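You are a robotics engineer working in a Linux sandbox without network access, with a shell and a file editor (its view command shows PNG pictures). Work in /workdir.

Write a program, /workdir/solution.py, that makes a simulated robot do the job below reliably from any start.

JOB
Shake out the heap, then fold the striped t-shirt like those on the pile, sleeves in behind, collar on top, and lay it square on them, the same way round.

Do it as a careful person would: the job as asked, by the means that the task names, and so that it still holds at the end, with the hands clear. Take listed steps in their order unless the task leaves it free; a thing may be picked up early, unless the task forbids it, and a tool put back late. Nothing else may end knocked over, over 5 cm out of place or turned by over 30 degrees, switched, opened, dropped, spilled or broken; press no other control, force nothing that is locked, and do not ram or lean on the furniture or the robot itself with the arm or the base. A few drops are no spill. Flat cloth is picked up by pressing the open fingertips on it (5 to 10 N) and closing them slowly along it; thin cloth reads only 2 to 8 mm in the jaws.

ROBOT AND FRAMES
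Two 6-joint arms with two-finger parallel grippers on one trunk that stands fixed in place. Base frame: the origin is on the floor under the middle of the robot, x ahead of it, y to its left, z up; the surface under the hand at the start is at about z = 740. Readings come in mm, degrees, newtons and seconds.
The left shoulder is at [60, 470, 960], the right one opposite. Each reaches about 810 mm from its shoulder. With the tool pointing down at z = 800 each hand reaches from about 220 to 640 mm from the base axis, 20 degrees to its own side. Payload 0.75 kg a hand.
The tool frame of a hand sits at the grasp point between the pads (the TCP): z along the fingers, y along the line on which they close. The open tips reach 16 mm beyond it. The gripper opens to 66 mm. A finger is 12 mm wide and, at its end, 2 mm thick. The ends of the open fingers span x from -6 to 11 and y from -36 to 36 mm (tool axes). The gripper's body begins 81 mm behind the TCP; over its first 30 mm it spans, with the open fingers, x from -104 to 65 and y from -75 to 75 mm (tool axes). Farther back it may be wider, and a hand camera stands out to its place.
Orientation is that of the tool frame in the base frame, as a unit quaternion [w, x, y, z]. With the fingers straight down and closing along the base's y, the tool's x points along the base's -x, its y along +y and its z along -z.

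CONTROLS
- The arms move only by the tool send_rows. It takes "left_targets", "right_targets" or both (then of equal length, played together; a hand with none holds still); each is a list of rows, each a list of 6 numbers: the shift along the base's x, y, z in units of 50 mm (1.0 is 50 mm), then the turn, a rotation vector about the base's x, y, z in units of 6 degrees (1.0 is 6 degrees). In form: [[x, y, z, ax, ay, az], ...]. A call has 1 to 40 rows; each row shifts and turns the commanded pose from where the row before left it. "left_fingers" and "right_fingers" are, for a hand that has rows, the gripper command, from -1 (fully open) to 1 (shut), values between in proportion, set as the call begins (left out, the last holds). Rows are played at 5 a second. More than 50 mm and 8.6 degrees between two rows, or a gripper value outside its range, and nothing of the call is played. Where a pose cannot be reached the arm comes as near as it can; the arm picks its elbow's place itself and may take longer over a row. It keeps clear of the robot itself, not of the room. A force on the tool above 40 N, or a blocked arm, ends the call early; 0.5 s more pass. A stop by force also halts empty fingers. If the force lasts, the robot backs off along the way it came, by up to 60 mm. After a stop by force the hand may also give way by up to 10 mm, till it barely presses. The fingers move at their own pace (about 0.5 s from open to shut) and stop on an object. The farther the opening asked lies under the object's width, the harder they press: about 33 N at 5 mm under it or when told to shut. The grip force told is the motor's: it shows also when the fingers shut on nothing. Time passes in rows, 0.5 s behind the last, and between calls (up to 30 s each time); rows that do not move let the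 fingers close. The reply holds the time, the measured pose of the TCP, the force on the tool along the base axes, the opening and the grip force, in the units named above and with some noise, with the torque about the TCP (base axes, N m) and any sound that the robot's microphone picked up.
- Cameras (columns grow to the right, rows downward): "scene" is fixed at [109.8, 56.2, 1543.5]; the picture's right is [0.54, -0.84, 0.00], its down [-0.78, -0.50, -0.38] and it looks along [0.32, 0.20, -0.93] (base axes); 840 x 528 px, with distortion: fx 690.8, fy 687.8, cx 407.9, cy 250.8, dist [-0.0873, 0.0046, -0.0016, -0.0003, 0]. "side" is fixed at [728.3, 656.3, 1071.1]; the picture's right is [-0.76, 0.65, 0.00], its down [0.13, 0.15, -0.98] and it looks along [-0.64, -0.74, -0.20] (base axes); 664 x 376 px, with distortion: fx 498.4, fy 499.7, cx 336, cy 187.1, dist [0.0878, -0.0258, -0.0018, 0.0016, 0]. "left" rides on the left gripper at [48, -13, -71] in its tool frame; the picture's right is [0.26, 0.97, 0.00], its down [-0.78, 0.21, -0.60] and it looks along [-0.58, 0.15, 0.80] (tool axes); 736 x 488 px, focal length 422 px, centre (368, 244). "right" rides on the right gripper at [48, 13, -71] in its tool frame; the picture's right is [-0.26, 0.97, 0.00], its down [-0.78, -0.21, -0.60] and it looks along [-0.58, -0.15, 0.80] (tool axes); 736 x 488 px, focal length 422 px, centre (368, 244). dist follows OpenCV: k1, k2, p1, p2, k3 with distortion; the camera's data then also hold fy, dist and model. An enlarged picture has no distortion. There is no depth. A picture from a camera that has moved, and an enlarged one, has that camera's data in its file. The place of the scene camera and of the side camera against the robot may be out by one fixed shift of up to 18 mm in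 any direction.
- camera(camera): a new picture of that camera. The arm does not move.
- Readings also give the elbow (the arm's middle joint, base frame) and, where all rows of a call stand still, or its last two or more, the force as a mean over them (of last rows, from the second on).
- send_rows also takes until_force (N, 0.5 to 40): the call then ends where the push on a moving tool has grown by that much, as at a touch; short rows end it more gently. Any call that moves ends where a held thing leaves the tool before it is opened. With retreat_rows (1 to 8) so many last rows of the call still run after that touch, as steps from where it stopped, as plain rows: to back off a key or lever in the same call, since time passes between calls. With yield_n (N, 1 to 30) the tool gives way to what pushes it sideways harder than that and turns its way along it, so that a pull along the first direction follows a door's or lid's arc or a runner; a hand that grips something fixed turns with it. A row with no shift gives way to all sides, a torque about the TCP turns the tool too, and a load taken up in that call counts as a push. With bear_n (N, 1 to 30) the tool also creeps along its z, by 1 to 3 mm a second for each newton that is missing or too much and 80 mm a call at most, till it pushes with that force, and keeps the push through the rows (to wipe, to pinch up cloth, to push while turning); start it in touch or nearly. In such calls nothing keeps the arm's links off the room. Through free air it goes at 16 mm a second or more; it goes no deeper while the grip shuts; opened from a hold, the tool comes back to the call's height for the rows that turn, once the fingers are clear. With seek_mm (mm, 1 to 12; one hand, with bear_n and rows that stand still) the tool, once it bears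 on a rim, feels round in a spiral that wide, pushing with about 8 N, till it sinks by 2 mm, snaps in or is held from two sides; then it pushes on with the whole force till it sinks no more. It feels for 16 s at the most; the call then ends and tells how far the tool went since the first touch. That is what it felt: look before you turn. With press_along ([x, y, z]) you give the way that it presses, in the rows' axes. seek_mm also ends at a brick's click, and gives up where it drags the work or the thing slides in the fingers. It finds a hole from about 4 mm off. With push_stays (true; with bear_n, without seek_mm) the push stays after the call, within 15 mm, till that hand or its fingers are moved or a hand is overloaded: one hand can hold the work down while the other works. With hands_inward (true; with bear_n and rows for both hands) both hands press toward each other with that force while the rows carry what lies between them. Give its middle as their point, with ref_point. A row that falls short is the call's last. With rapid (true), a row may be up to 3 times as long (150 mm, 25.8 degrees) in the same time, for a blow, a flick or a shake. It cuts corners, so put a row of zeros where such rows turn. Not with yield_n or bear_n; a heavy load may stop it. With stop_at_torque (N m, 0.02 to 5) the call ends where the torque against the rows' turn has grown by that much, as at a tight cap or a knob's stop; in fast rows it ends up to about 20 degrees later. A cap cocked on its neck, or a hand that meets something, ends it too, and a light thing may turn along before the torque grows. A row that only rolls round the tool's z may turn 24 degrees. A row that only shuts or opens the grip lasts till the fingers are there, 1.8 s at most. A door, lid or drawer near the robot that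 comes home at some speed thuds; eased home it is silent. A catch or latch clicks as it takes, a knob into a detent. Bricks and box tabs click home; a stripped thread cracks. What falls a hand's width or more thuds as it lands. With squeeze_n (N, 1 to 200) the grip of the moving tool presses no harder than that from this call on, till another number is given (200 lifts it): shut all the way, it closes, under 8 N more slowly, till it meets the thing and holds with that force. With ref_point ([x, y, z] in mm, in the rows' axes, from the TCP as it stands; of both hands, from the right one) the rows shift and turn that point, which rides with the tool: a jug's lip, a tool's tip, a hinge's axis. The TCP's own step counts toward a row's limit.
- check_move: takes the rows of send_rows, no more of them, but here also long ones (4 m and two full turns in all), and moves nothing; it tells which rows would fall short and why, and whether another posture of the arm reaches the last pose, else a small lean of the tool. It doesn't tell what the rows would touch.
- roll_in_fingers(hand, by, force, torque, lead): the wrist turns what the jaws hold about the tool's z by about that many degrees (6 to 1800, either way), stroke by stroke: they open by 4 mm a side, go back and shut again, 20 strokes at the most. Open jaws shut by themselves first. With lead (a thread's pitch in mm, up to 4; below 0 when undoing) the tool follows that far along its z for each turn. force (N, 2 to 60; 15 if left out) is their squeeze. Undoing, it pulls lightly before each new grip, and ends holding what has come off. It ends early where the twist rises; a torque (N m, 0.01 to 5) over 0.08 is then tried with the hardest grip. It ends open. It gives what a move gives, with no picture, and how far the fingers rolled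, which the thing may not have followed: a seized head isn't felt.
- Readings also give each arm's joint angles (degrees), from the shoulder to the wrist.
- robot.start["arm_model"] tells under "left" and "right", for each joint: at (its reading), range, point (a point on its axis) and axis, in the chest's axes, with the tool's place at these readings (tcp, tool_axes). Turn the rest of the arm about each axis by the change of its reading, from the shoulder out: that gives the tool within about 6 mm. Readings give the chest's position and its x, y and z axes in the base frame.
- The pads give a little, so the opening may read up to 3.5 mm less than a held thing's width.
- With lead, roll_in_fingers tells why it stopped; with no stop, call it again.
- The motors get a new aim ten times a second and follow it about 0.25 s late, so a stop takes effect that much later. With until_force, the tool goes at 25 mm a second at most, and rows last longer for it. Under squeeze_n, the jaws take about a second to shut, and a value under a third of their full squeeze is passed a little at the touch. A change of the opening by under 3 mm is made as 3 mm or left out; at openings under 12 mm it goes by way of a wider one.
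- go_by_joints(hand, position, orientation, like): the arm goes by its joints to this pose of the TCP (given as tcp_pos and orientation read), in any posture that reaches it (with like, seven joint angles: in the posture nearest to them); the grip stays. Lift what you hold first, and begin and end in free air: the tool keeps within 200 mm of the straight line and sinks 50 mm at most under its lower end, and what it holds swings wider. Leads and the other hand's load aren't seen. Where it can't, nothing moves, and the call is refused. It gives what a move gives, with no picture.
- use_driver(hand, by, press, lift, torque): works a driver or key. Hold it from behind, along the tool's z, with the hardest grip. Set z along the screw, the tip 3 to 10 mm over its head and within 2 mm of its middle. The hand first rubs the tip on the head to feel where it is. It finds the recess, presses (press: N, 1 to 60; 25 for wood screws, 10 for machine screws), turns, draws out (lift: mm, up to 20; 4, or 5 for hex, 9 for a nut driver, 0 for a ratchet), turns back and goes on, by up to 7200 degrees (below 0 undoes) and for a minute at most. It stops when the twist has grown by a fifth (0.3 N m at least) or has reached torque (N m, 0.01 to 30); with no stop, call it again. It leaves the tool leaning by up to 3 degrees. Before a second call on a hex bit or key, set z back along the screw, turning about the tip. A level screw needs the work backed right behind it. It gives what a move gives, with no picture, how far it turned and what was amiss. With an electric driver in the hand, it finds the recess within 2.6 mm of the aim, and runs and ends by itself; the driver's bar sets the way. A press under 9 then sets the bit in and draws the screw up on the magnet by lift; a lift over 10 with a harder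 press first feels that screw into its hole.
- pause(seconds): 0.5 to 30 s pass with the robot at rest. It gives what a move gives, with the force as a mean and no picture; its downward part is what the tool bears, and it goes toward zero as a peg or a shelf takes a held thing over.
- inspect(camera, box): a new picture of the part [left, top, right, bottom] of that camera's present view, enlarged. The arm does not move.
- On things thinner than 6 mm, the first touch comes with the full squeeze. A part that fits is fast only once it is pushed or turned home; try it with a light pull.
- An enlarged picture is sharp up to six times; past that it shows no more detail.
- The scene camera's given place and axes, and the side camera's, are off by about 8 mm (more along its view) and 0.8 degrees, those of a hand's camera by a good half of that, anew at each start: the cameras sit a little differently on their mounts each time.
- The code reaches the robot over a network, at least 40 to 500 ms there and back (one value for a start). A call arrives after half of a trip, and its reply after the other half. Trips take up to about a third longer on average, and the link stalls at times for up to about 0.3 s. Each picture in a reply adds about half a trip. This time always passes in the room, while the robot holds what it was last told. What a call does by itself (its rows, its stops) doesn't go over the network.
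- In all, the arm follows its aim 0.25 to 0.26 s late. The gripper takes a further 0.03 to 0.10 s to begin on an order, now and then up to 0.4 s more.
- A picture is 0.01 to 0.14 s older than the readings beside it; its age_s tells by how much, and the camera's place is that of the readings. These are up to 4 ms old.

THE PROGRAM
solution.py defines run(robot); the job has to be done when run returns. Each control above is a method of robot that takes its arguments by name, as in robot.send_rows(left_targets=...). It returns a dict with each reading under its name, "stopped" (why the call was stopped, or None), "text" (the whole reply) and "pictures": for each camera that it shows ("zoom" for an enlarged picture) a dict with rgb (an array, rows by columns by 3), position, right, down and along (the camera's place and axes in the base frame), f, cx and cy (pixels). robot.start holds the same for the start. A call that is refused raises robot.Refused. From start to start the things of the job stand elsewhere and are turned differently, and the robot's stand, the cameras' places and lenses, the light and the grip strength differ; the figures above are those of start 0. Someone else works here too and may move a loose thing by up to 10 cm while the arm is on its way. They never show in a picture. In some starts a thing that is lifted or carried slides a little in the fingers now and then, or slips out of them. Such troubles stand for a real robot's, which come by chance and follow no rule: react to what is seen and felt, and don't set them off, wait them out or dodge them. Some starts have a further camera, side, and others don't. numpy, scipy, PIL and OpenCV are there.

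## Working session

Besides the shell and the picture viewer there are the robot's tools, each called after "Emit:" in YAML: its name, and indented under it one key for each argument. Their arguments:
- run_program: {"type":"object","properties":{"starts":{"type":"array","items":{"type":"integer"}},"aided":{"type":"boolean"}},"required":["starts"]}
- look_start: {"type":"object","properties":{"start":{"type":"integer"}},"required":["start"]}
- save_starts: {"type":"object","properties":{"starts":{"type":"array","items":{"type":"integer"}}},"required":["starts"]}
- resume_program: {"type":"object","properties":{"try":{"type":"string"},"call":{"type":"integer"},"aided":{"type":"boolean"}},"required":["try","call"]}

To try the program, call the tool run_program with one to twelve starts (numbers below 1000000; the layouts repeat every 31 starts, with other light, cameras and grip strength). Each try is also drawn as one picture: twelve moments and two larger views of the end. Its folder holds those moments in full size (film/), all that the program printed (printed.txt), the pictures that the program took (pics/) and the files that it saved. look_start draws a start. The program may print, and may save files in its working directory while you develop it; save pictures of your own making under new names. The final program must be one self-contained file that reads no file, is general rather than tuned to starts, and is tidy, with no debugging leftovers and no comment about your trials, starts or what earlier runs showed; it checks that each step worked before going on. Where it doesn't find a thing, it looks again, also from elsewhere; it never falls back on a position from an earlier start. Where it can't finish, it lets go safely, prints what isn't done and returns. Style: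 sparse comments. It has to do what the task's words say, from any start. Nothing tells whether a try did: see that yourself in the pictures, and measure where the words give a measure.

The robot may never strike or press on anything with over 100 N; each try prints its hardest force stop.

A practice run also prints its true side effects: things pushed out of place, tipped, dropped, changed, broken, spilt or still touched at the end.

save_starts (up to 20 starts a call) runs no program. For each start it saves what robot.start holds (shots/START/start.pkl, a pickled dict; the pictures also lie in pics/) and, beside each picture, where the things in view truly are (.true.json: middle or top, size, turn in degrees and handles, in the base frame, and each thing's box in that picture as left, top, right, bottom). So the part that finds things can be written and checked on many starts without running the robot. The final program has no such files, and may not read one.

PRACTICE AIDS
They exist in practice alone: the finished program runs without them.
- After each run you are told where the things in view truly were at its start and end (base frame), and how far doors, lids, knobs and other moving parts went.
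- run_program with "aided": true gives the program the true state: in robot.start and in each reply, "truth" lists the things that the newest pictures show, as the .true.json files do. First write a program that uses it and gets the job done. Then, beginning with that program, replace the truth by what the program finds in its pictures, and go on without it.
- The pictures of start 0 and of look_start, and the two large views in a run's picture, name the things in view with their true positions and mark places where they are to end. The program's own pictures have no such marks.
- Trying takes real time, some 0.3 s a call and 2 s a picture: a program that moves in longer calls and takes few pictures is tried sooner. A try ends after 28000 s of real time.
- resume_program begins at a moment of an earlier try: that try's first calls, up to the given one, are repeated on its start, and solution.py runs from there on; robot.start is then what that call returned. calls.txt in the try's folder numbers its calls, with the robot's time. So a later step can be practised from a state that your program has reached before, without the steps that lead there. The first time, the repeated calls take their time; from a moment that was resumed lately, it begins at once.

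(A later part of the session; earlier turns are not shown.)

Emit:
run_program:
  starts: [5,8,9,10,13,20,2,6,21,22,27,28]
  aided: true

```text
start 5: the program ran to its end; ended at 127 s after 62 calls; force stops 1, the hardest at 40 N; side effects: none; picture: runs/010_start5/film.png
truly, at the start (base frame, mm): striped t-shirt middle [445.0, -12.0, 772.0], its own corners (two of the hem, then the upper outer ends) [[366.0, -1.0, 741.0], [439.0, -8.0, 741.0], [474.0, -119.0, 741.0], [406.0, 74.0, 741.0]], the middle of its top edge [522.0, -51.0, 745.0], 20% lying open; folded red t-shirt middle [372.0, 438.0, 801.0], turned -95.0 degrees; yo-yo middle [240.0, -320.0, 755.0], turned 90.0 degrees; folded grey t-shirt middle [375.0, 429.0, 780.0], turned -94.0 degrees; folded yellow t-shirt middle [375.0, 438.0, 759.0], turned -96.0 degrees; t-shirt board middle [375.0, 437.0, 744.0], turned -95.0 degrees; green shorts middle [423.0, -419.0, 768.0], its own corners (two of the hem, then the upper outer ends) [[377.0, -402.0, 741.0], [404.0, -511.0, 741.0], [454.0, -472.0, 743.0], [471.0, -435.0, 741.0]], the middle of its top edge [543.0, -430.0, 756.0], 25% lying open
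truly, at the end (base frame, mm): striped t-shirt middle [403.0, 357.0, 800.0], its own corners (two of the hem, then the upper outer ends) [[504.0, 384.0, 742.0], [516.0, 309.0, 746.0], [371.0, 327.0, 748.0], [500.0, 417.0, 785.0]], the middle of its top edge [387.0, 363.0, 833.0], 25% lying open; green shorts middle [423.0, -419.0, 768.0], its own corners (two of the hem, then the upper outer ends) [[377.0, -402.0, 741.0], [404.0, -511.0, 741.0], [454.0, -472.0, 743.0], [471.0, -435.0, 741.0]], the middle of its top edge [543.0, -430.0, 756.0], 25% lying open; t-shirt board middle [432.0, 621.0, 744.0], turned -97.0 degrees; yo-yo middle [240.0, -320.0, 755.0], turned 90.0 degrees; folded red t-shirt middle [376.0, 426.0, 792.0], turned -99.0 degrees

start 8: the program ran to its end; ended at 140 s after 62 calls; force stops 1, the hardest at 40 N; side effects: tee board was pushed out of place; picture: runs/010_start8/film.png
truly, at the start (base frame, mm): striped t-shirt middle [454.0, 79.0, 772.0], its own corners (two of the hem, then the upper outer ends) [[376.0, 64.0, 741.0], [447.0, 81.0, 741.0], [515.0, -13.0, 741.0], [390.0, 148.0, 741.0]], the middle of its top edge [540.0, 66.0, 745.0], 20% lying open; folded red t-shirt middle [320.0, 440.0, 801.0], turned -88.0 degrees; folded grey t-shirt middle [327.0, 438.0, 780.0], turned -87.0 degrees; yo-yo middle [240.0, -320.0, 755.0], turned 90.0 degrees; folded yellow t-shirt middle [323.0, 440.0, 759.0], turned -89.0 degrees; t-shirt board middle [323.0, 439.0, 744.0], turned -88.0 degrees; green shorts middle [423.0, -419.0, 768.0], its own corners (two of the hem, then the upper outer ends) [[377.0, -402.0, 741.0], [404.0, -511.0, 741.0], [454.0, -472.0, 743.0], [471.0, -435.0, 741.0]], the middle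 of its top edge [543.0, -430.0, 756.0], 25% lying open; whistle middle [213.0, -441.0, 749.0], turned -98.0 degrees
truly, at the end (base frame, mm): striped t-shirt middle [365.0, 108.0, 747.0], its own corners (two of the hem, then the upper outer ends) [[219.0, 165.0, 762.0], [269.0, -73.0, 751.0], [548.0, -74.0, 749.0], [348.0, 345.0, 745.0]], the middle of its top edge [534.0, 176.0, 742.0], 79% lying open; t-shirt board middle [287.0, 631.0, 744.0], turned -80.0 degrees; green shorts middle [423.0, -419.0, 768.0], its own corners (two of the hem, then the upper outer ends) [[377.0, -402.0, 741.0], [404.0, -511.0, 741.0], [454.0, -472.0, 743.0], [471.0, -435.0, 741.0]], the middle of its top edge [543.0, -430.0, 756.0], 25% lying open; yo-yo middle [240.0, -320.0, 755.0], turned 90.0 degrees; whistle middle [213.0, -441.0, 749.0], turned -98.0 degrees; folded red t-shirt middle [310.0, 434.0, 792.0], turned -83.0 degrees; folded grey t-shirt middle [316.0, 436.0, 771.0], turned -82.0 degrees

start 9: the program ran to its end; ended at 147 s after 62 calls; force stops 0; side effects: none; picture: runs/010_start9/film.png
truly, at the start (base frame, mm): striped t-shirt middle [412.0, 65.0, 772.0], its own corners (two of the hem, then the upper outer ends) [[333.0, 72.0, 741.0], [406.0, 70.0, 741.0], [447.0, -40.0, 741.0], [369.0, 149.0, 741.0]], the middle of its top edge [492.0, 30.0, 745.0], 20% lying open; yo-yo middle [240.0, -320.0, 755.0], turned 90.0 degrees; green shorts middle [423.0, -419.0, 768.0], its own corners (two of the hem, then the upper outer ends) [[378.0, -402.0, 741.0], [404.0, -511.0, 741.0], [454.0, -472.0, 743.0], [471.0, -435.0, 741.0]], the middle of its top edge [543.0, -429.0, 756.0], 25% lying open; folded red t-shirt middle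 [342.0, 409.0, 801.0], turned -99.0 degrees; folded grey t-shirt middle [345.0, 398.0, 780.0], turned -98.0 degrees; folded yellow t-shirt middle [345.0, 409.0, 759.0], turned -100.0 degrees; whistle middle [213.0, -441.0, 749.0], turned -98.0 degrees; t-shirt board middle [346.0, 408.0, 744.0], turned -99.0 degrees
truly, at the end (base frame, mm): striped t-shirt middle [373.0, -20.0, 750.0], its own corners (two of the hem, then the upper outer ends) [[260.0, 70.0, 742.0], [227.0, -128.0, 760.0], [512.0, -151.0, 760.0], [367.0, 124.0, 749.0]], the middle of its top edge [570.0, 5.0, 742.0], 63% lying open; green shorts middle [423.0, -419.0, 768.0], its own corners (two of the hem, then the upper outer ends) [[378.0, -402.0, 741.0], [404.0, -511.0, 741.0], [454.0, -472.0, 743.0], [471.0, -435.0, 741.0]], the middle of its top edge [543.0, -429.0, 756.0], 25% lying open; yo-yo middle [240.0, -320.0, 755.0], turned 90.0 degrees; whistle middle [213.0, -441.0, 749.0], turned -98.0 degrees

start 10: the program ran to its end; ended at 118 s after 62 calls; force stops 1, the hardest at 40 N; side effects: tee board was pushed out of place; picture: runs/010_start10/film.png
truly, at the start (base frame, mm): striped t-shirt middle [376.0, 78.0, 772.0], its own corners (two of the hem, then the upper outer ends) [[297.0, 77.0, 741.0], [370.0, 82.0, 741.0], [422.0, -22.0, 741.0], [324.0, 157.0, 741.0]], the middle of its top edge [459.0, 52.0, 745.0], 20% lying open; folded red t-shirt middle [379.0, 439.0, 801.0], turned -78.0 degrees; folded grey t-shirt middle [386.0, 441.0, 780.0], turned -78.0 degrees; folded yellow t-shirt middle [382.0, 440.0, 759.0], turned -79.0 degrees; t-shirt board middle [383.0, 439.0, 744.0], turned -78.0 degrees; yo-yo middle [240.0,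 -320.0, 755.0], turned 90.0 degrees; green shorts middle [423.0, -419.0, 768.0], its own corners (two of the hem, then the upper outer ends) [[377.0, -402.0, 741.0], [404.0, -511.0, 741.0], [454.0, -472.0, 743.0], [471.0, -435.0, 741.0]], the middle of its top edge [543.0, -430.0, 756.0], 25% lying open
truly, at the end (base frame, mm): striped t-shirt middle [382.0, 120.0, 747.0], its own corners (two of the hem, then the upper outer ends) [[265.0, 121.0, 750.0], [303.0, -59.0, 754.0], [572.0, -37.0, 748.0], [322.0, 309.0, 747.0]], the middle of its top edge [541.0, 221.0, 742.0], 74% lying open; t-shirt board middle [363.0, 613.0, 744.0], turned -78.0 degrees; green shorts middle [423.0, -419.0, 768.0], its own corners (two of the hem, then the upper outer ends) [[377.0, -402.0, 741.0], [404.0, -511.0, 741.0], [454.0, -472.0, 743.0], [471.0, -435.0, 741.0]], the middle of its top edge [543.0, -430.0, 756.0], 25% lying open; yo-yo middle [240.0, -320.0, 755.0], turned 90.0 degrees; whistle middle [213.0, -441.0, 749.0], turned -98.0 degrees

start 13: the program ran to its end; ended at 154 s after 62 calls; force stops 1, the hardest at 40 N; side effects: none; picture: runs/010_start13/film.png
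truly, at the start (base frame, mm): striped t-shirt middle [441.0, 90.0, 772.0], its own corners (two of the hem, then the upper outer ends) [[362.0, 100.0, 741.0], [435.0, 95.0, 741.0], [471.0, -16.0, 741.0], [401.0, 176.0, 741.0]], the middle of its top edge [519.0, 52.0, 745.0], 21% lying open; folded red t-shirt middle [357.0, 420.0, 801.0], turned -79.0 degrees; folded grey t-shirt middle [364.0, 421.0, 780.0], turned -78.0 degrees; folded yellow t-shirt middle [360.0, 420.0, 759.0], turned -79.0 degrees; t-shirt board middle [361.0, 419.0, 744.0], turned -79.0 degrees; yo-yo middle [240.0, -320.0, 755.0], turned 90.0 degrees; green shorts middle [423.0, -419.0, 768.0], its own corners (two of the hem, then the upper outer ends) [[378.0, -402.0, 741.0], [404.0, -511.0, 741.0], [454.0, -472.0, 743.0], [471.0, -435.0, 741.0]], the middle of its top edge [543.0, -429.0, 756.0], 25% lying open; whistle middle [213.0, -441.0, 749.0], turned -98.0 degrees
truly, at the end (base frame, mm): striped t-shirt middle [445.0, 133.0, 748.0], its own corners (two of the hem, then the upper outer ends) [[370.0, 263.0, 747.0], [303.0, 47.0, 753.0], [482.0, -106.0, 750.0], [517.0, 285.0, 749.0]], the middle of its top edge [580.0, 55.0, 742.0], 62% lying open; green shorts middle [423.0, -419.0, 768.0], its own corners (two of the hem, then the upper outer ends) [[378.0, -402.0, 741.0], [404.0, -511.0, 741.0], [454.0, -472.0, 743.0], [471.0, -435.0, 741.0]], the middle of its top edge [543.0, -429.0, 756.0], 25% lying open; yo-yo middle [240.0, -320.0, 755.0], turned 90.0 degrees; whistle middle [213.0, -441.0, 749.0], turned -98.0 degrees; folded red t-shirt middle [347.0, 381.0, 801.0], turned -76.0 degrees

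start 20: the program ran to its end; ended at 127 s after 61 calls; force stops 0; side effects: none; picture: runs/010_start20/film.png
truly, at the start (base frame, mm): striped t-shirt middle [371.0, 9.0, 772.0], its own corners (two of the hem, then the upper outer ends) [[292.0, 14.0, 741.0], [365.0, 13.0, 741.0], [408.0, -95.0, 741.0], [326.0, 92.0, 741.0]], the middle of its top edge [452.0, -24.0, 745.0], 20% lying open; yo-yo middle [240.0, -320.0, 755.0], turned 90.0 degrees; folded red t-shirt middle [396.0, 425.0, 801.0], turned -99.0 degrees; green shorts middle [423.0, -419.0, 768.0], its own corners (two of the hem, then the upper outer ends) [[377.0, -402.0, 741.0], [404.0, -511.0, 741.0], [454.0, -472.0, 743.0], [471.0, -435.0, 741.0]], the middle of its top edge [543.0, -430.0, 756.0], 25% lying open; folded grey t-shirt middle [399.0, 414.0, 780.0], turned -99.0 degrees; folded yellow t-shirt middle [399.0, 425.0, 759.0], turned -100.0 degrees; whistle middle [213.0, -441.0, 749.0], turned -98.0 degrees; t-shirt board middle [399.0, 424.0, 744.0], turned -99.0 degrees
truly, at the end (base frame, mm): striped t-shirt middle [366.0, 92.0, 746.0], its own corners (two of the hem, then the upper outer ends) [[264.0, 126.0, 742.0], [278.0, -81.0, 750.0], [528.0, -100.0, 748.0], [373.0, 323.0, 755.0]], the middle of its top edge [540.0, 155.0, 742.0], 78% lying open; green shorts middle [423.0, -419.0, 768.0], its own corners (two of the hem, then the upper outer ends) [[377.0, -402.0, 741.0], [404.0, -511.0, 741.0], [454.0, -472.0, 743.0], [471.0, -435.0, 741.0]], the middle of its top edge [543.0, -430.0, 756.0], 25% lying open; yo-yo middle [240.0, -320.0, 755.0], turned 90.0 degrees; whistle middle [213.0, -441.0, 749.0], turned -98.0 degrees; folded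 red t-shirt middle [389.0, 418.0, 801.0], turned -95.0 degrees

start 2: the program ran to its end; ended at 136 s after 70 calls; force stops 1, the hardest at 40 N; side effects: none; picture: runs/010_start2/film.png
truly, at the start (base frame, mm): striped t-shirt middle [472.0, 54.0, 772.0], its own corners (two of the hem, then the upper outer ends) [[396.0, 77.0, 741.0], [467.0, 59.0, 741.0], [485.0, -56.0, 741.0], [447.0, 145.0, 741.0]], the middle of its top edge [543.0, 4.0, 745.0], 20% lying open; yo-yo middle [240.0, -320.0, 755.0], turned 90.0 degrees; folded red t-shirt middle [311.0, 448.0, 801.0], turned -84.0 degrees; folded grey t-shirt middle [318.0, 449.0, 780.0], turned -83.0 degrees; folded yellow t-shirt middle [314.0, 448.0, 759.0], turned -85.0 degrees; t-shirt board middle [315.0, 447.0, 744.0], turned -84.0 degrees
truly, at the end (base frame, mm): striped t-shirt middle [281.0, 424.0, 813.0], its own corners (two of the hem, then the upper outer ends) [[288.0, 557.0, 797.0], [302.0, 348.0, 811.0], [252.0, 276.0, 741.0], [300.0, 542.0, 798.0]], the middle of its top edge [267.0, 331.0, 797.0], 34% lying open; green shorts middle [423.0, -419.0, 768.0], its own corners (two of the hem, then the upper outer ends) [[377.0, -402.0, 741.0], [404.0, -511.0, 741.0], [454.0, -472.0, 743.0], [471.0, -435.0, 741.0]], the middle of its top edge [543.0, -430.0, 756.0], 25% lying open; yo-yo middle [240.0, -320.0, 755.0], turned 90.0 degrees; whistle middle [213.0, -441.0, 749.0], turned -98.0 degrees; folded red t-shirt middle [317.0, 442.0, 801.0], turned -86.0 degrees; folded grey t-shirt middle [324.0, 442.0, 780.0], turned -85.0 degrees

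start 6: the program ran to its end; ended at 126 s after 62 calls; force stops 4, the hardest at 40 N; side effects: tee board was pushed out of place; tee pile was pushed out of place; tee pile was pushed out of place; picture: runs/010_start6/film.png
truly, at the start (base frame, mm): striped t-shirt middle [483.0, -6.0, 772.0], its own corners (two of the hem, then the upper outer ends) [[404.0, -3.0, 741.0], [477.0, -2.0, 741.0], [522.0, -109.0, 741.0], [436.0, 76.0, 741.0]], the middle of its top edge [564.0, -37.0, 745.0], 21% lying open; folded red t-shirt middle [387.0, 466.0, 801.0], turned -73.0 degrees; folded grey t-shirt middle [393.0, 464.0, 780.0], turned -72.0 degrees; folded yellow t-shirt middle [390.0, 467.0, 759.0], turned -74.0 degrees; t-shirt board middle [391.0, 466.0, 744.0], turned -73.0 degrees; green shorts middle [423.0, -419.0, 768.0], its own corners (two of the hem, then the upper outer ends) [[377.0, -402.0, 741.0], [404.0, -511.0, 741.0], [454.0, -472.0, 743.0], [471.0, -435.0, 741.0]], the middle of its top edge [543.0, -430.0, 756.0], 25% lying open; whistle middle [213.0, -441.0, 749.0], turned -98.0 degrees
truly, at the end (base frame, mm): striped t-shirt middle [401.0, 0.0, 745.0], its own corners (two of the hem, then the upper outer ends) [[252.0, 164.0, 764.0], [251.0, -108.0, 751.0], [480.0, -237.0, 744.0], [485.0, 202.0, 745.0]], the middle of its top edge [587.0, -13.0, 742.0], 85% lying open; t-shirt board middle [407.0, 609.0, 744.0], turned -85.0 degrees; green shorts middle [423.0, -419.0, 768.0], its own corners (two of the hem, then the upper outer ends) [[377.0, -402.0, 741.0], [404.0, -511.0, 741.0], [454.0, -472.0, 743.0], [471.0, -435.0, 741.0]], the middle of its top edge [543.0, -430.0, 756.0], 25% lying open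; yo-yo middle [240.0, -320.0, 755.0], turned 90.0 degrees; whistle middle [213.0, -441.0, 749.0], turned -98.0 degrees; folded red t-shirt middle [455.0, 471.0, 784.0], turned -88.0 degrees

start 21: the program ran to its end; ended at 117 s after 54 calls; force stops 1, the hardest at 40 N; side effects: none; picture: runs/010_start21/film.png
truly, at the start (base frame, mm): striped t-shirt middle [421.0, -4.0, 772.0], its own corners (two of the hem, then the upper outer ends) [[343.0, -18.0, 741.0], [414.0, -2.0, 741.0], [481.0, -97.0, 741.0], [358.0, 66.0, 741.0]], the middle of its top edge [507.0, -17.0, 745.0], 21% lying open; yo-yo middle [240.0, -320.0, 755.0], turned 90.0 degrees; folded red t-shirt middle [380.0, 468.0, 801.0], turned -120.0 degrees; folded grey t-shirt middle [379.0, 466.0, 780.0], turned -120.0 degrees; green shorts middle [423.0, -419.0, 768.0], its own corners (two of the hem, then the upper outer ends) [[377.0, -402.0, 741.0], [404.0, -511.0, 741.0], [454.0, -472.0, 743.0], [471.0, -435.0, 741.0]], the middle of its top edge [543.0, -430.0, 756.0], 25% lying open; folded yellow t-shirt middle [382.0, 467.0, 759.0], turned -121.0 degrees; t-shirt board middle [382.0, 465.0, 744.0], turned -120.0 degrees; whistle middle [213.0, -441.0, 749.0], turned -98.0 degrees
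truly, at the end (base frame, mm): striped t-shirt middle [367.0, 400.0, 800.0], its own corners (two of the hem, then the upper outer ends) [[390.0, 340.0, 764.0], [427.0, 269.0, 758.0], [363.0, 280.0, 763.0], [381.0, 450.0, 812.0]], the middle of its top edge [372.0, 509.0, 831.0], 27% lying open; folded red t-shirt middle [357.0, 526.0, 801.0], turned -120.0 degrees; folded grey t-shirt middle [366.0, 503.0, 780.0], turned -120.0 degrees; folded yellow t-shirt middle [371.0, 503.0, 759.0], turned -122.0 degrees; green shorts middle [423.0, -419.0, 768.0], its own corners (two of the hem, then the upper outer ends) [[377.0, -402.0, 741.0], [404.0, -511.0, 741.0], [454.0, -472.0, 743.0], [471.0, -435.0, 741.0]], the middle of its top edge [543.0, -430.0, 756.0], 25% lying open; yo-yo middle [240.0, -320.0, 755.0], turned 90.0 degrees; whistle middle [213.0, -441.0, 749.0], turned -98.0 degrees; t-shirt board middle [382.0, 465.0, 744.0], turned -120.0 degrees

start 22: the program ran to its end; ended at 99 s after 44 calls; force stops 1, the hardest at 40 N; side effects: none; picture: runs/010_start22/film.png
truly, at the start (base frame, mm): striped t-shirt middle [437.0, 51.0, 772.0], its own corners (two of the hem, then the upper outer ends) [[361.0, 74.0, 741.0], [432.0, 56.0, 741.0], [449.0, -59.0, 741.0], [412.0, 142.0, 741.0]], the middle of its top edge [508.0, 0.0, 745.0], 21% lying open; yo-yo middle [240.0, -320.0, 755.0], turned 90.0 degrees; folded red t-shirt middle [334.0, 426.0, 801.0], turned -64.0 degrees; folded grey t-shirt middle [339.0, 419.0, 780.0], turned -63.0 degrees; folded yellow t-shirt middle [336.0, 427.0, 759.0], turned -65.0 degrees; green shorts middle [423.0, -419.0, 768.0], its own corners (two of the hem, then the upper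 outer ends) [[377.0, -402.0, 741.0], [404.0, -511.0, 741.0], [454.0, -472.0, 743.0], [471.0, -435.0, 741.0]], the middle of its top edge [543.0, -430.0, 756.0], 25% lying open; t-shirt board middle [337.0, 427.0, 744.0], turned -64.0 degrees; whistle middle [213.0, -441.0, 749.0], turned -98.0 degrees
truly, at the end (base frame, mm): striped t-shirt middle [645.0, -75.0, 761.0], its own corners (two of the hem, then the upper outer ends) [[550.0, -53.0, 742.0], [588.0, -176.0, 776.0], [645.0, -182.0, 751.0], [605.0, 34.0, 751.0]], the middle of its top edge [711.0, -89.0, 744.0], 31% lying open; folded red t-shirt middle [334.0, 426.0, 801.0], turned -64.0 degrees; folded grey t-shirt middle [339.0, 419.0, 780.0], turned -63.0 degrees; folded yellow t-shirt middle [336.0, 427.0, 759.0], turned -65.0 degrees; t-shirt board middle [337.0, 427.0, 744.0], turned -64.0 degrees

start 27: the program ran to its end; ended at 123 s after 52 calls; force stops 0; side effects: none; picture: runs/010_start27/film.png
truly, at the start (base frame, mm): striped t-shirt middle [453.0, 12.0, 772.0], its own corners (two of the hem, then the upper outer ends) [[374.0, 21.0, 741.0], [447.0, 16.0, 741.0], [484.0, -94.0, 741.0], [412.0, 97.0, 741.0]], the middle of its top edge [531.0, -25.0, 745.0], 20% lying open; yo-yo middle [240.0, -320.0, 755.0], turned 90.0 degrees; folded red t-shirt middle [395.0, 439.0, 801.0], turned -65.0 degrees; folded grey t-shirt middle [400.0, 432.0, 780.0], turned -65.0 degrees; green shorts middle [423.0, -419.0, 768.0], its own corners (two of the hem, then the upper outer ends) [[377.0, -402.0, 741.0], [404.0, -511.0, 741.0], [454.0, -472.0, 743.0], [471.0, -435.0, 741.0]], the middle of its top edge [543.0, -430.0, 756.0], 25% lying open; folded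 yellow t-shirt middle [397.0, 440.0, 759.0], turned -66.0 degrees; t-shirt board middle [398.0, 440.0, 744.0], turned -66.0 degrees; whistle middle [213.0, -441.0, 749.0], turned -98.0 degrees
truly, at the end (base frame, mm): striped t-shirt middle [502.0, 16.0, 752.0], its own corners (two of the hem, then the upper outer ends) [[502.0, 166.0, 753.0], [513.0, -107.0, 753.0], [518.0, -143.0, 751.0], [407.0, 118.0, 760.0]], the middle of its top edge [517.0, 6.0, 750.0], 42% lying open; green shorts middle [423.0, -419.0, 768.0], its own corners (two of the hem, then the upper outer ends) [[377.0, -402.0, 741.0], [404.0, -511.0, 741.0], [454.0, -472.0, 743.0], [471.0, -435.0, 741.0]], the middle of its top edge [543.0, -430.0, 756.0], 25% lying open; yo-yo middle [240.0, -320.0, 755.0], turned 90.0 degrees; folded red t-shirt middle [395.0, 439.0, 801.0], turned -65.0 degrees; whistle middle [213.0, -441.0, 749.0], turned -98.0 degrees; folded grey t-shirt middle [400.0, 432.0, 780.0], turned -65.0 degrees; folded yellow t-shirt middle [397.0, 440.0, 759.0], turned -66.0 degrees; t-shirt board middle [398.0, 440.0, 744.0], turned -66.0 degrees

start 28: the program ran to its end; ended at 130 s after 59 calls; force stops 1, the hardest at 40 N; side effects: none; picture: runs/010_start28/film.png
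truly, at the start (base frame, mm): striped t-shirt middle [456.0, -15.0, 772.0], its own corners (two of the hem, then the upper outer ends) [[377.0, -16.0, 741.0], [450.0, -11.0, 741.0], [501.0, -115.0, 741.0], [405.0, 65.0, 741.0]], the middle of its top edge [539.0, -41.0, 745.0], 21% lying open; yo-yo middle [240.0, -320.0, 755.0], turned 90.0 degrees; folded red t-shirt middle [333.0, 418.0, 801.0], turned -61.0 degrees; green shorts middle [423.0, -419.0, 768.0], its own corners (two of the hem, then the upper outer ends) [[378.0, -402.0, 741.0], [404.0, -511.0, 741.0], [454.0, -472.0, 743.0], [471.0, -435.0, 741.0]], the middle of its top edge [543.0, -429.0, 756.0], 25% lying open; folded grey t-shirt middle [338.0, 412.0, 780.0], turned -60.0 degrees; folded yellow t-shirt middle [335.0, 419.0, 759.0], turned -62.0 degrees; whistle middle [213.0, -441.0, 749.0], turned -98.0 degrees; t-shirt board middle [336.0, 419.0, 744.0], turned -61.0 degrees
truly, at the end (base frame, mm): striped t-shirt middle [638.0, -63.0, 760.0], its own corners (two of the hem, then the upper outer ends) [[527.0, 49.0, 759.0], [586.0, -142.0, 755.0], [612.0, -127.0, 762.0], [595.0, 14.0, 744.0]], the middle of its top edge [660.0, -40.0, 741.0], 28% lying open; folded red t-shirt middle [333.0, 418.0, 801.0], turned -61.0 degrees; green shorts middle [423.0, -419.0, 768.0], its own corners (two of the hem, then the upper outer ends) [[378.0, -402.0, 741.0], [404.0, -511.0, 741.0], [454.0, -472.0, 743.0], [471.0, -435.0, 741.0]], the middle of its top edge [543.0, -429.0, 756.0], 25% lying open; folded grey t-shirt middle [338.0, 412.0, 780.0], turned -60.0 degrees; folded yellow t-shirt middle [335.0, 419.0, 759.0], turned -62.0 degrees; t-shirt board middle [336.0, 419.0, 744.0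], turned -61.0 degrees; yo-yo middle [240.0, -320.0, 755.0], turned 90.0 degrees; whistle middle [213.0, -441.0, 749.0], turned -98.0 degrees
```

```bash
cd /workdir; S=5,8,9,10,13,20,2,6,21,22,27,28 PER=2 python3 dev/show.py 010 250 scene "slice(1,4)"; for s in 5 8 9 10 13 20 2 6 21 22 27 28; do echo == $s; grep -A1 "^!!" runs/010_start$s/log.txt | grep -v "^--" | cut -c1-150 | sed 's/real=[0-9]* //; s/the force on the tool passed its limit at//' | awk '{ if ($1=="!!") printf "%s ", substr($0,1,140); else print substr($0,1,60)}'; done
```

```text
== 5
!! t=52.7 l:[612.  98. 746.] e[-2.  4. 13.] F[-14.  12.   2.] w22.4 g1 r:[268.  93. 745.] e[ 2.  5. 12.] F[1. 2. 2.] w7.0 g3     ['stopped in row 1 (left hand):  40 N (the readings are 
!! t=60.5 l:[511.  31. 803.] e[242. 130.  52.] F[ 18. -16.  -6.] w34.3 g0 r:[379.  24. 806.] e[-238.  118.   55.] F[15. 26. -3.] w34.3 g0     ['left hand out of reach, approached as far as the arm c
!! t=61.3 l:[512.  31. 803.] e[243. 131.  70.] F[-4.  4. -1.] w34.3 g0 r:[380.  23. 806.] e[-238.  117.   73.] F[-10. -20.  -1.] w34.3 g0     ['stopped in row 1 (left hand): the arm was blocked (arm
!! t=63.2 l:[512.  31. 803.] e[243. 122.  44.] F[-4.  5. -1.] w0.0 g18 r:[380.  22. 806.] e[-237.  108.   47.] F[ -9. -18.  -1.] w0.0 g19     ['left hand out of reach, approached as far as the arm c
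!! t=65.6 l:[507.  34. 823.] e[ -4.   4. -49.] F[-0.  0. -8.] w21.9 g0 r:[381.  23. 861.] e[  1.   0. -16.] F[-2. -6. -7.] w21.9 g0     ['left hand out of reach, approached as far as the arm c
!! t=99.0 l:[ 579.   47. 1064.] e[-3. -6.  3.] F[-5.  3. -0.] w0.0 g20 r:[ 583.  -53. 1058.] e[-2.  8. -3.] F[-13.  -7.  -4.] w3.8 g6     ['left hand out of reach, approached as far as the arm c
== 8
!! t=55.0 l:[611. 111. 746.] e[-4.  1. 13.] F[ 0. -1.  1.] w34.2 g0 r:[267.  75. 741.] e[-1. -4.  8.] F[-1. -1.  2.] w32.4 g0     ['stopped in row 2 (left hand):  40 N (the readings are 
!! t=69.5 l:[550.  67. 813.] e[266. 158.  62.] F[-22.  15.   1.] w34.0 g0 r:[340.  44. 815.] e[-291.  103.   64.] F[-13. -27.  -0.] w33.8 g0     ['left hand out of reach, approached as far as the arm c
!! t=71.5 l:[506.  45. 782.] e[222. 136.  49.] F[ 20. -15.  -4.] w34.0 g0 r:[390.  23. 784.] e[-241.   82.   51.] F[12. 21. -2.] w33.8 g0     ['left hand out of reach, approached as far as the arm c
!! t=74.0 l:[506.  46. 782.] e[223. 129.  23.] F[ 15. -12.  -5.] w0.0 g21 r:[390.  22. 783.] e[-240.   73.   24.] F[ -6. -10.  -4.] w0.0 g21     ['left hand out of reach, approached as far as the arm c
!! t=108.4 l:[ 583.   75. 1058.] e[-3. -7. -3.] F[-17.  10.  -6.] w0.0 g21 r:[ 593.  -37. 1049.] e[ -4.   8. -12.] F[-8. -4. -1.] w0.0 g21     ['left hand out of reach, approached as far as the arm c
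== 9
!! t=72.0 l:[510.  35. 795.] e[234. 134.  44.] F[ 19. -17.  -5.] w34.0 g0 r:[387.  19. 798.] e[-237.  116.   47.] F[14. 28. -4.] w33.8 g0     ['left hand out of reach, approached as far as the arm c
!! t=73.2 l:[509.  36. 796.] e[233. 134.  63.] F[ 15. -14.  -5.] w34.0 g0 r:[387.  19. 798.] e[-237.  116.   65.] F[14. 28. -4.] w33.8 g0     ['left hand out of reach, approached as far as the arm c
!! t=75.8 l:[509.  35. 796.] e[233. 126.  37.] F[ 8. -6. -6.] w0.0 g26 r:[388.  18. 798.] e[-236.  107.   39.] F[ 5.  6. -7.] w0.0 g26     ['left hand out of reach, approached as far as the arm c
!! t=113.5 l:[ 462.   58. 1246.] e[11. -9. 15.] F[-10.   8.  -8.] w0.0 g26 r:[ 466.  -75. 1238.] e[15.  7.  7.] F[-1. -2.  2.] w0.0 g26     ['left hand out of reach, approached as far as the arm c
== 10
!! t=53.5 l:[618.  95. 743.] e[-3. -1. 10.] F[ 6. -8. -1.] w20.7 g0 r:[274.  65. 741.] e[-0. -1.  8.] F[1. 0. 2.] w4.4 g2     ['stopped in row 1 (left hand):  40 N (the readings are 
!! t=61.0 l:[496.  30. 801.] e[217. 114.  50.] F[ 14. -11.  -8.] w34.0 g0 r:[426.  -6. 802.] e[-202.   86.   51.] F[15. 26. -3.] w34.2 g0     ['left hand out of reach, approached as far as the arm c
!! t=61.8 l:[496.  31. 801.] e[217. 115.  68.] F[ 22. -16.  -7.] w34.0 g0 r:[426.  -6. 801.] e[-202.   85.   68.] F[13. 24. -3.] w34.2 g0     ['left hand out of reach, approached as far as the arm c
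!! t=63.6 l:[494.  32. 801.] e[216. 107.  42.] F[10. -6. -7.] w0.0 g21 r:[424.  -4. 802.] e[-203.   79.   43.] F[ 4. 11. -5.] w0.0 g19     ['left hand out of reach, approached as far as the arm c
!! t=94.0 l:[ 456.   56. 1245.] e[  6. -11.  14.] F[-10.  10. -10.] w0.0 g21 r:[ 478.  -76. 1226.] e[23.  5. -5.] F[-6. -6. -5.] w0.0 g20     ['left hand out of reach, approached as far as the arm c
!! t=95.9 l:[ 471.  205. 1214.] e[ -3. -97. 379.] F[ 24. -11.  18.] w0.0 g20 r:[ 474.   40. 1218.] e[  -4. -114.  383.] F[-7. -9. -5.] w0.0      ['right hand out of reach, approached as far as the arm 
!! t=97.7 l:[ 460.  209. 1251.] e[-13. -92. 346.] F[-7.  2. -6.] w24.0 g0 r:[ 475.   43. 1209.] e[  1.   2. -79.] F[6. 5. 4.] w24.0 g0     ['left hand out of reach, approached as far as the arm c
== 13
!! t=63.0 l:[624.  57. 746.] e[-1.  0. 13.] F[-1.  1.  1.] w34.9 g0 r:[276.  70. 741.] e[-1. -3.  8.] F[2. 4. 2.] w33.8 g0     ['stopped in row 2 (left hand):  40 N (the readings are 
!! t=70.9 l:[623.  18. 796.] e[ -1. -31.  37.] F[-23.  21.   3.] w0.0 g20 r:[272.  27. 782.] e[ -5. -38.  23.] F[ 8. 22. -6.] w2.5 g7     ['left hand out of reach, approached as far as the arm c
!! t=75.3 l:[583.  10. 834.] e[317.  96.  83.] F[-24.  23.  -0.] w34.0 g0 r:[310.   7. 852.] e[-302.  130.  101.] F[-10. -19.  -2.] w34.6 g0     ['left hand out of reach, approached as far as the arm c
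!! t=77.3 l:[547.   7. 798.] e[281.  93.  65.] F[ 7. -5. -5.] w34.0 g0 r:[348.  -6. 843.] e[-263.  116.  110.] F[2. 5. 5.] w34.6 g0     ['left hand out of reach, approached as far as the arm c
!! t=80.2 l:[546.   7. 798.] e[280.  86.  39.] F[ 26. -26.  -4.] w0.0 g20 r:[351.  -8. 841.] e[-261.  106.   82.] F[-2. -1.  3.] w0.0 g18     ['left hand out of reach, approached as far as the arm c
!! t=111.9 l:[636.  19. 831.] e[-3. -3. 80.] F[-22.  16.   2.] w40.0 g0 r:[ 628. -102.  795.] e[-2. -4. 44.] F[-22. -12.   3.] w40.0 g0     ['left hand out of reach, approached as far as the arm c
!! t=113.7 l:[632.  22. 790.] e[-7.  0. 57.] F[ 16. -11.   0.] w40.0 g0 r:[ 628. -101.  788.] e[-2. -3. 55.] F[-18. -11.   3.] w40.0 g0     ['left hand out of reach, approached as far as the arm c
!! t=118.8 l:[ 476.   29. 1189.] e[ 24.  -9. -42.] F[ -6.   6. -11.] w0.0 g20 r:[ 473.  -89. 1216.] e[ 31.  -3. -15.] F[-1. -3.  0.] w0.0 g2     ['right hand out of reach, approached as far as the arm 
== 20
!! t=65.1 l:[505.  25. 796.] e[233. 107.  45.] F[ 16. -16.  -6.] w34.0 g0 r:[386.  19. 798.] e[-234.  111.   47.] F[14. 26. -5.] w34.2 g0     ['left hand out of reach, approached as far as the arm c
!! t=66.0 l:[504.  26. 795.] e[232. 108.  62.] F[ 17. -16.  -5.] w34.0 g0 r:[387.  19. 798.] e[-233.  111.   65.] F[12. 24. -4.] w34.2 g0     ['left hand out of reach, approached as far as the arm c
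!! t=68.0 l:[503.  26. 795.] e[231. 100.  36.] F[ 5. -5. -6.] w0.0 g18 r:[388.  19. 799.] e[-232.  103.   40.] F[ 8. 16. -4.] w0.0 g17     ['left hand out of reach, approached as far as the arm c
!! t=99.1 l:[ 587.   34. 1056.] e[ 224. -256.  160.] F[-6.  3. -0.] w0.0 g18 r:[ 587.  -58. 1065.] e[ 235. -240.  169.] F[-9. -4. -2.] w0.0      ['left hand out of reach, approached as far as the arm c
== 2
!! t=63.6 l:[596. 111. 800.] e[-6.  5. 49.] F[-18.  17.   2.] w34.4 g0 r:[436.  93. 797.] e[-4. -5. 46.] F[-10. -22.   2.] w34.4 g0     ['left hand out of reach, approached as far as the arm c
!! t=64.4 l:[596. 110. 798.] e[-6.  5. 65.] F[-19.  17.   2.] w34.4 g0 r:[436.  94. 797.] e[-3. -4. 64.] F[ -4. -10.   3.] w34.4 g0     ['left hand out of reach, approached as far as the arm c
!! t=74.2 l:[567.  52. 798.] e[120. 142.  47.] F[-3.  2.  1.] w34.0 g0 r:[477.  39. 858.] e[-133.  122.  107.] F[-17. -22.  -3.] w33.8 g0     ['left hand out of reach, approached as far as the arm c
!! t=75.6 l:[572.  58. 788.] e[124. 147.  55.] F[14.  4. -5.] w34.0 g0 r:[478.  40. 845.] e[-132.  123.  112.] F[-2. 14. 11.] w34.6 g1     ['left hand out of reach, approached as far as the arm c
!! t=77.9 l:[566.  49. 787.] e[119. 131.  28.] F[ 6. -4.  0.] w0.0 g16 r:[469.  49. 847.] e[-141.  124.   88.] F[ -8. -12.  -2.] w0.0 g17     ['left hand out of reach, approached as far as the arm c
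== 6
!! t=56.3 l:[625.  68. 743.] e[ 1.  4. 10.] F[-8.  8.  1.] w9.2 g0 r:[276.  75. 742.] e[-0. -1.  9.] F[-1. -1.  3.] w5.3 g3     ['stopped in row 1 (left hand):  40 N (the readings are 
!! t=58.0 l:[625.  18. 809.] e[  2. -37.  50.] F[-1.  0.  4.] w9.7 g0 r:[272.  16. 801.] e[ -4. -52.  42.] F[ 3.  9. -6.] w2.2 g22     ['left hand out of reach, approached as far as the arm c
!! t=60.5 l:[624.  20. 829.] e[ -1.   2. -49.] F[ 9. -8. -5.] w21.8 g0 r:[273.  17. 867.] e[ -3. -50.  38.] F[-1. -1. -7.] w22.2 g0     ['left hand out of reach, approached as far as the arm c
!! t=61.9 l:[539.  -1. 813.] e[268.  94.  62.] F[-2.  4. -7.] w33.7 g0 r:[388. -40. 861.] e[-231.   66.  110.] F[12. 18. -1.] w34.1 g0     ['left hand out of reach, approached as far as the arm c
!! t=63.3 l:[511. -14. 810.] e[241.  81.  77.] F[ 20. -25.  -5.] w33.7 g0 r:[388. -41. 860.] e[-231.   66.  127.] F[13. 18. -0.] w34.1 g0     ['left hand out of reach, approached as far as the arm c
!! t=65.3 l:[510. -14. 811.] e[239.  73.  52.] F[ 8. -8. -6.] w0.0 g18 r:[388. -40. 860.] e[-231.   58.  101.] F[13. 16. -1.] w0.0 g16     ['left hand out of reach, approached as far as the arm c
!! t=91.8 l:[634.  40. 821.] e[-6.  1. 70.] F[-14.   8.   3.] w39.6 g0 r:[635. -92. 815.] e[-0. -1. 64.] F[-22. -14.   3.] w40.0 g0     ['left hand out of reach, approached as far as the arm c
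!! t=93.4 l:[638.  41. 796.] e[-1.  1. 63.] F[ 6. -2.  5.] w39.6 g0 r:[636. -91. 809.] e[ 1.  0. 76.] F[1. 0. 5.] w40.0 g0     ['left hand out of reach, approached as far as the arm c
!! t=97.5 l:[ 497.   41. 1099.] e[  45.   -7. -132.] F[-1.  2. -9.] w0.0 g17 r:[ 492.  -84. 1198.] e[ 45.   2. -33.] F[-5. -5. -4.] w0.0 g17     ['right hand out of reach, approached as far as the arm 
!! t=104.4 l:[461. 290. 763.] e[ 47.  -6. -72.] F[ 2. -0.  4.] w1.1 g2 r:[400. 160. 836.] e[-10.  -2.   1.] F[-10. -15.  -2.] w0.0 g17     ['stopped in row 27 (left hand):  40 N (the readings are
!! t=120.5 l:[324. 143. 762.] e[ -73. -208.   24.] F[-6. 11.  2.] w65.6 g0 r:[ 306. -393. 1119.] e[ 6.  7. 19.] F[ 0. -0.  0.] w24.0 g0     ['stopped in row 8 (left hand):  40 N (the readings are 
!! t=122.2 l:[382. 259. 763.] e[ -28.  -48. -115.] F[-8.  8.  0.] w65.6 g0 r:[ 306. -393. 1119.] e[ 6.  7. 19.] F[-0. -1.  0.] w24.0 g0     ['stopped in row 6 (left hand):  40 N (the readings are 
== 21
!! t=54.1 l:[622. 109. 746.] e[-3.  2. 13.] F[-7.  6.  1.] w18.9 g0 r:[279. 100. 746.] e[ 2.  3. 13.] F[ 6. 16.  2.] w3.4 g13     ['stopped in row 1 (left hand):  40 N (the readings are 
!! t=62.3 l:[505.  41. 806.] e[222. 120.  55.] F[ 19. -15.  -5.] w33.9 g0 r:[409.  26. 800.] e[-222.   94.   49.] F[15. 26. -4.] w33.8 g0     ['left hand out of reach, approached as far as the arm c
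!! t=63.1 l:[504.  41. 805.] e[221. 121.  72.] F[ 8. -6.  2.] w33.9 g0 r:[409.  26. 801.] e[-222.   95.   68.] F[ 6. 10.  2.] w33.8 g0     ['stopped in row 1 (left hand): the arm was blocked (arm
!! t=65.3 l:[504.  41. 805.] e[222. 113.  46.] F[ 7. -6.  2.] w0.0 g26 r:[409.  26. 803.] e[-221.   86.   44.] F[-5. -8. -2.] w0.0 g26     ['left hand out of reach, approached as far as the arm c
== 22
!! t=58.9 l:[618.  90. 745.] e[-1.  4. 12.] F[-3.  2.  0.] w5.9 g0 r:[271.  73. 742.] e[-1. -2.  9.] F[-1. -2.  2.] w2.9 g31     ['stopped in row 1 (left hand):  40 N (the readings are 
!! t=67.1 l:[520.  30. 804.] e[243. 126.  53.] F[ 20. -17.  -4.] w34.1 g0 r:[379.  20. 805.] e[-246.  103.   54.] F[12. 24. -3.] w33.9 g0     ['left hand out of reach, approached as far as the arm c
!! t=68.1 l:[519.  31. 804.] e[242. 126.  71.] F[-6.  5.  0.] w34.1 g0 r:[380.  19. 804.] e[-245.  103.   71.] F[ 1. -1.  0.] w33.9 g0     ['stopped in row 2 (left hand): the arm was blocked (arm
!! t=70.3 l:[519.  30. 804.] e[242. 117.  45.] F[-4.  5. -0.] w0.0 g22 r:[379.  19. 804.] e[-246.   95.   45.] F[ 7. 12.  1.] w0.0 g24     ['left hand out of reach, approached as far as the arm c
!! t=72.5 l:[519.  32. 804.] e[ -0.   1. -71.] F[ 3. -2. -3.] w22.0 g0 r:[378.  15. 819.] e[ -1.  -4. -55.] F[ 1.  1. -7.] w22.0 g0     ['left hand out of reach, approached as far as the arm c
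!! t=89.4 l:[ 638.   63. 1008.] e[207.   2. 249.] F[-6.  2.  0.] w0.0 g24 r:[646. -66. 968.] e[210.  13. 209.] F[-26. -12.  -4.] w3.3 g8     ['left hand out of reach, approached as far as the arm c
!! t=91.5 l:[ 638.   64. 1007.] e[ -0.   1. -72.] F[-4.  2.  3.] w24.0 g0 r:[ 646.  -66. 1003.] e[211.  13. 174.] F[-18.  -9.  -3.] w24.2 g0     ['left hand out of reach, approached as far as the arm c
!! t=93.7 l:[ 638.   64. 1008.] e[0. 0. 1.] F[-3.  1.  1.] w24.0 g0 r:[ 578. -234. 1147.] e[278. 166.  47.] F[-14.  -6.  -7.] w24.2 g0     ['right hand out of reach, approached as far as the arm 
== 27
!! t=81.4 l:[590.  77. 768.] e[ -4. -27.   9.] F[-5.  4.  0.] w0.0 g26 r:[427.  55. 756.] e[ -4. -41.  -3.] F[ 3.  4. -0.] w2.3 g33     ['stopped in row 4 (left hand): the held thing left the 
!! t=89.7 l:[581.  70. 819.] e[140. 154.  68.] F[ 20. -16.  -3.] w33.9 g0 r:[457.  26. 804.] e[-146.  102.   53.] F[10. 15. -3.] w34.2 g0     ['left hand out of reach, approached as far as the arm c
!! t=90.5 l:[581.  70. 819.] e[140. 154.  86.] F[ 19. -16.  -4.] w33.9 g0 r:[457.  26. 805.] e[-146.  102.   72.] F[ 3.  5. -5.] w34.2 g0     ['left hand out of reach, approached as far as the arm c
!! t=92.5 l:[580.  70. 817.] e[139. 146.  58.] F[-2.  1.  1.] w0.0 g26 r:[458.  27. 806.] e[-145.   95.   47.] F[7. 8. 1.] w0.0 g24     ['left hand out of reach, approached as far as the arm c
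== 28
!! t=56.7 l:[619.  82. 749.] e[-2.  0. 16.] F[-5.  4.  3.] w34.4 g0 r:[272.  94. 742.] e[-1. -2.  9.] F[-1. -7.  2.] w32.6 g0     ['stopped in row 2 (left hand):  40 N (the readings are 
!! t=70.7 l:[510.  25. 803.] e[245. 117.  52.] F[ 20. -16.  -6.] w34.0 g0 r:[384.  21. 806.] e[-229.  127.   55.] F[17. 30. -3.] w33.8 g0     ['left hand out of reach, approached as far as the arm c
!! t=71.6 l:[509.  25. 804.] e[244. 117.  71.] F[ 20. -16.  -5.] w34.0 g0 r:[384.  22. 806.] e[-229.  128.   73.] F[14. 26. -3.] w33.8 g0     ['left hand out of reach, approached as far as the arm c
!! t=73.7 l:[509.  24. 804.] e[243. 108.  45.] F[10. -8. -6.] w0.0 g18 r:[385.  22. 807.] e[-229.  120.   48.] F[ 3.  6. -4.] w0.0 g18     ['left hand out of reach, approached as far as the arm c
!! t=75.7 l:[507.  24. 814.] e[ -2.   0. -60.] F[ 1.  0. -9.] w22.0 g0 r:[384.  20. 833.] e[ -0.  -1. -44.] F[-1. -4. -8.] w22.0 g0     ['left hand out of reach, approached as far as the arm c
!! t=88.5 l:[ 632.   43. 1009.] e[201. -16. 250.] F[ 3. -2.  2.] w0.0 g18 r:[634. -76. 982.] e[209.  -0. 223.] F[-28. -14.  -6.] w3.2 g23     ['left hand out of reach, approached as far as the arm c
!! t=91.6 l:[ 631.   43. 1005.] e[ -0.   1. -74.] F[ 8. -5.  1.] w23.9 g0 r:[ 634.  -76. 1004.] e[209.  -0. 175.] F[-8. -3. -0.] w24.3 g0     ['left hand out of reach, approached as far as the arm c
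```

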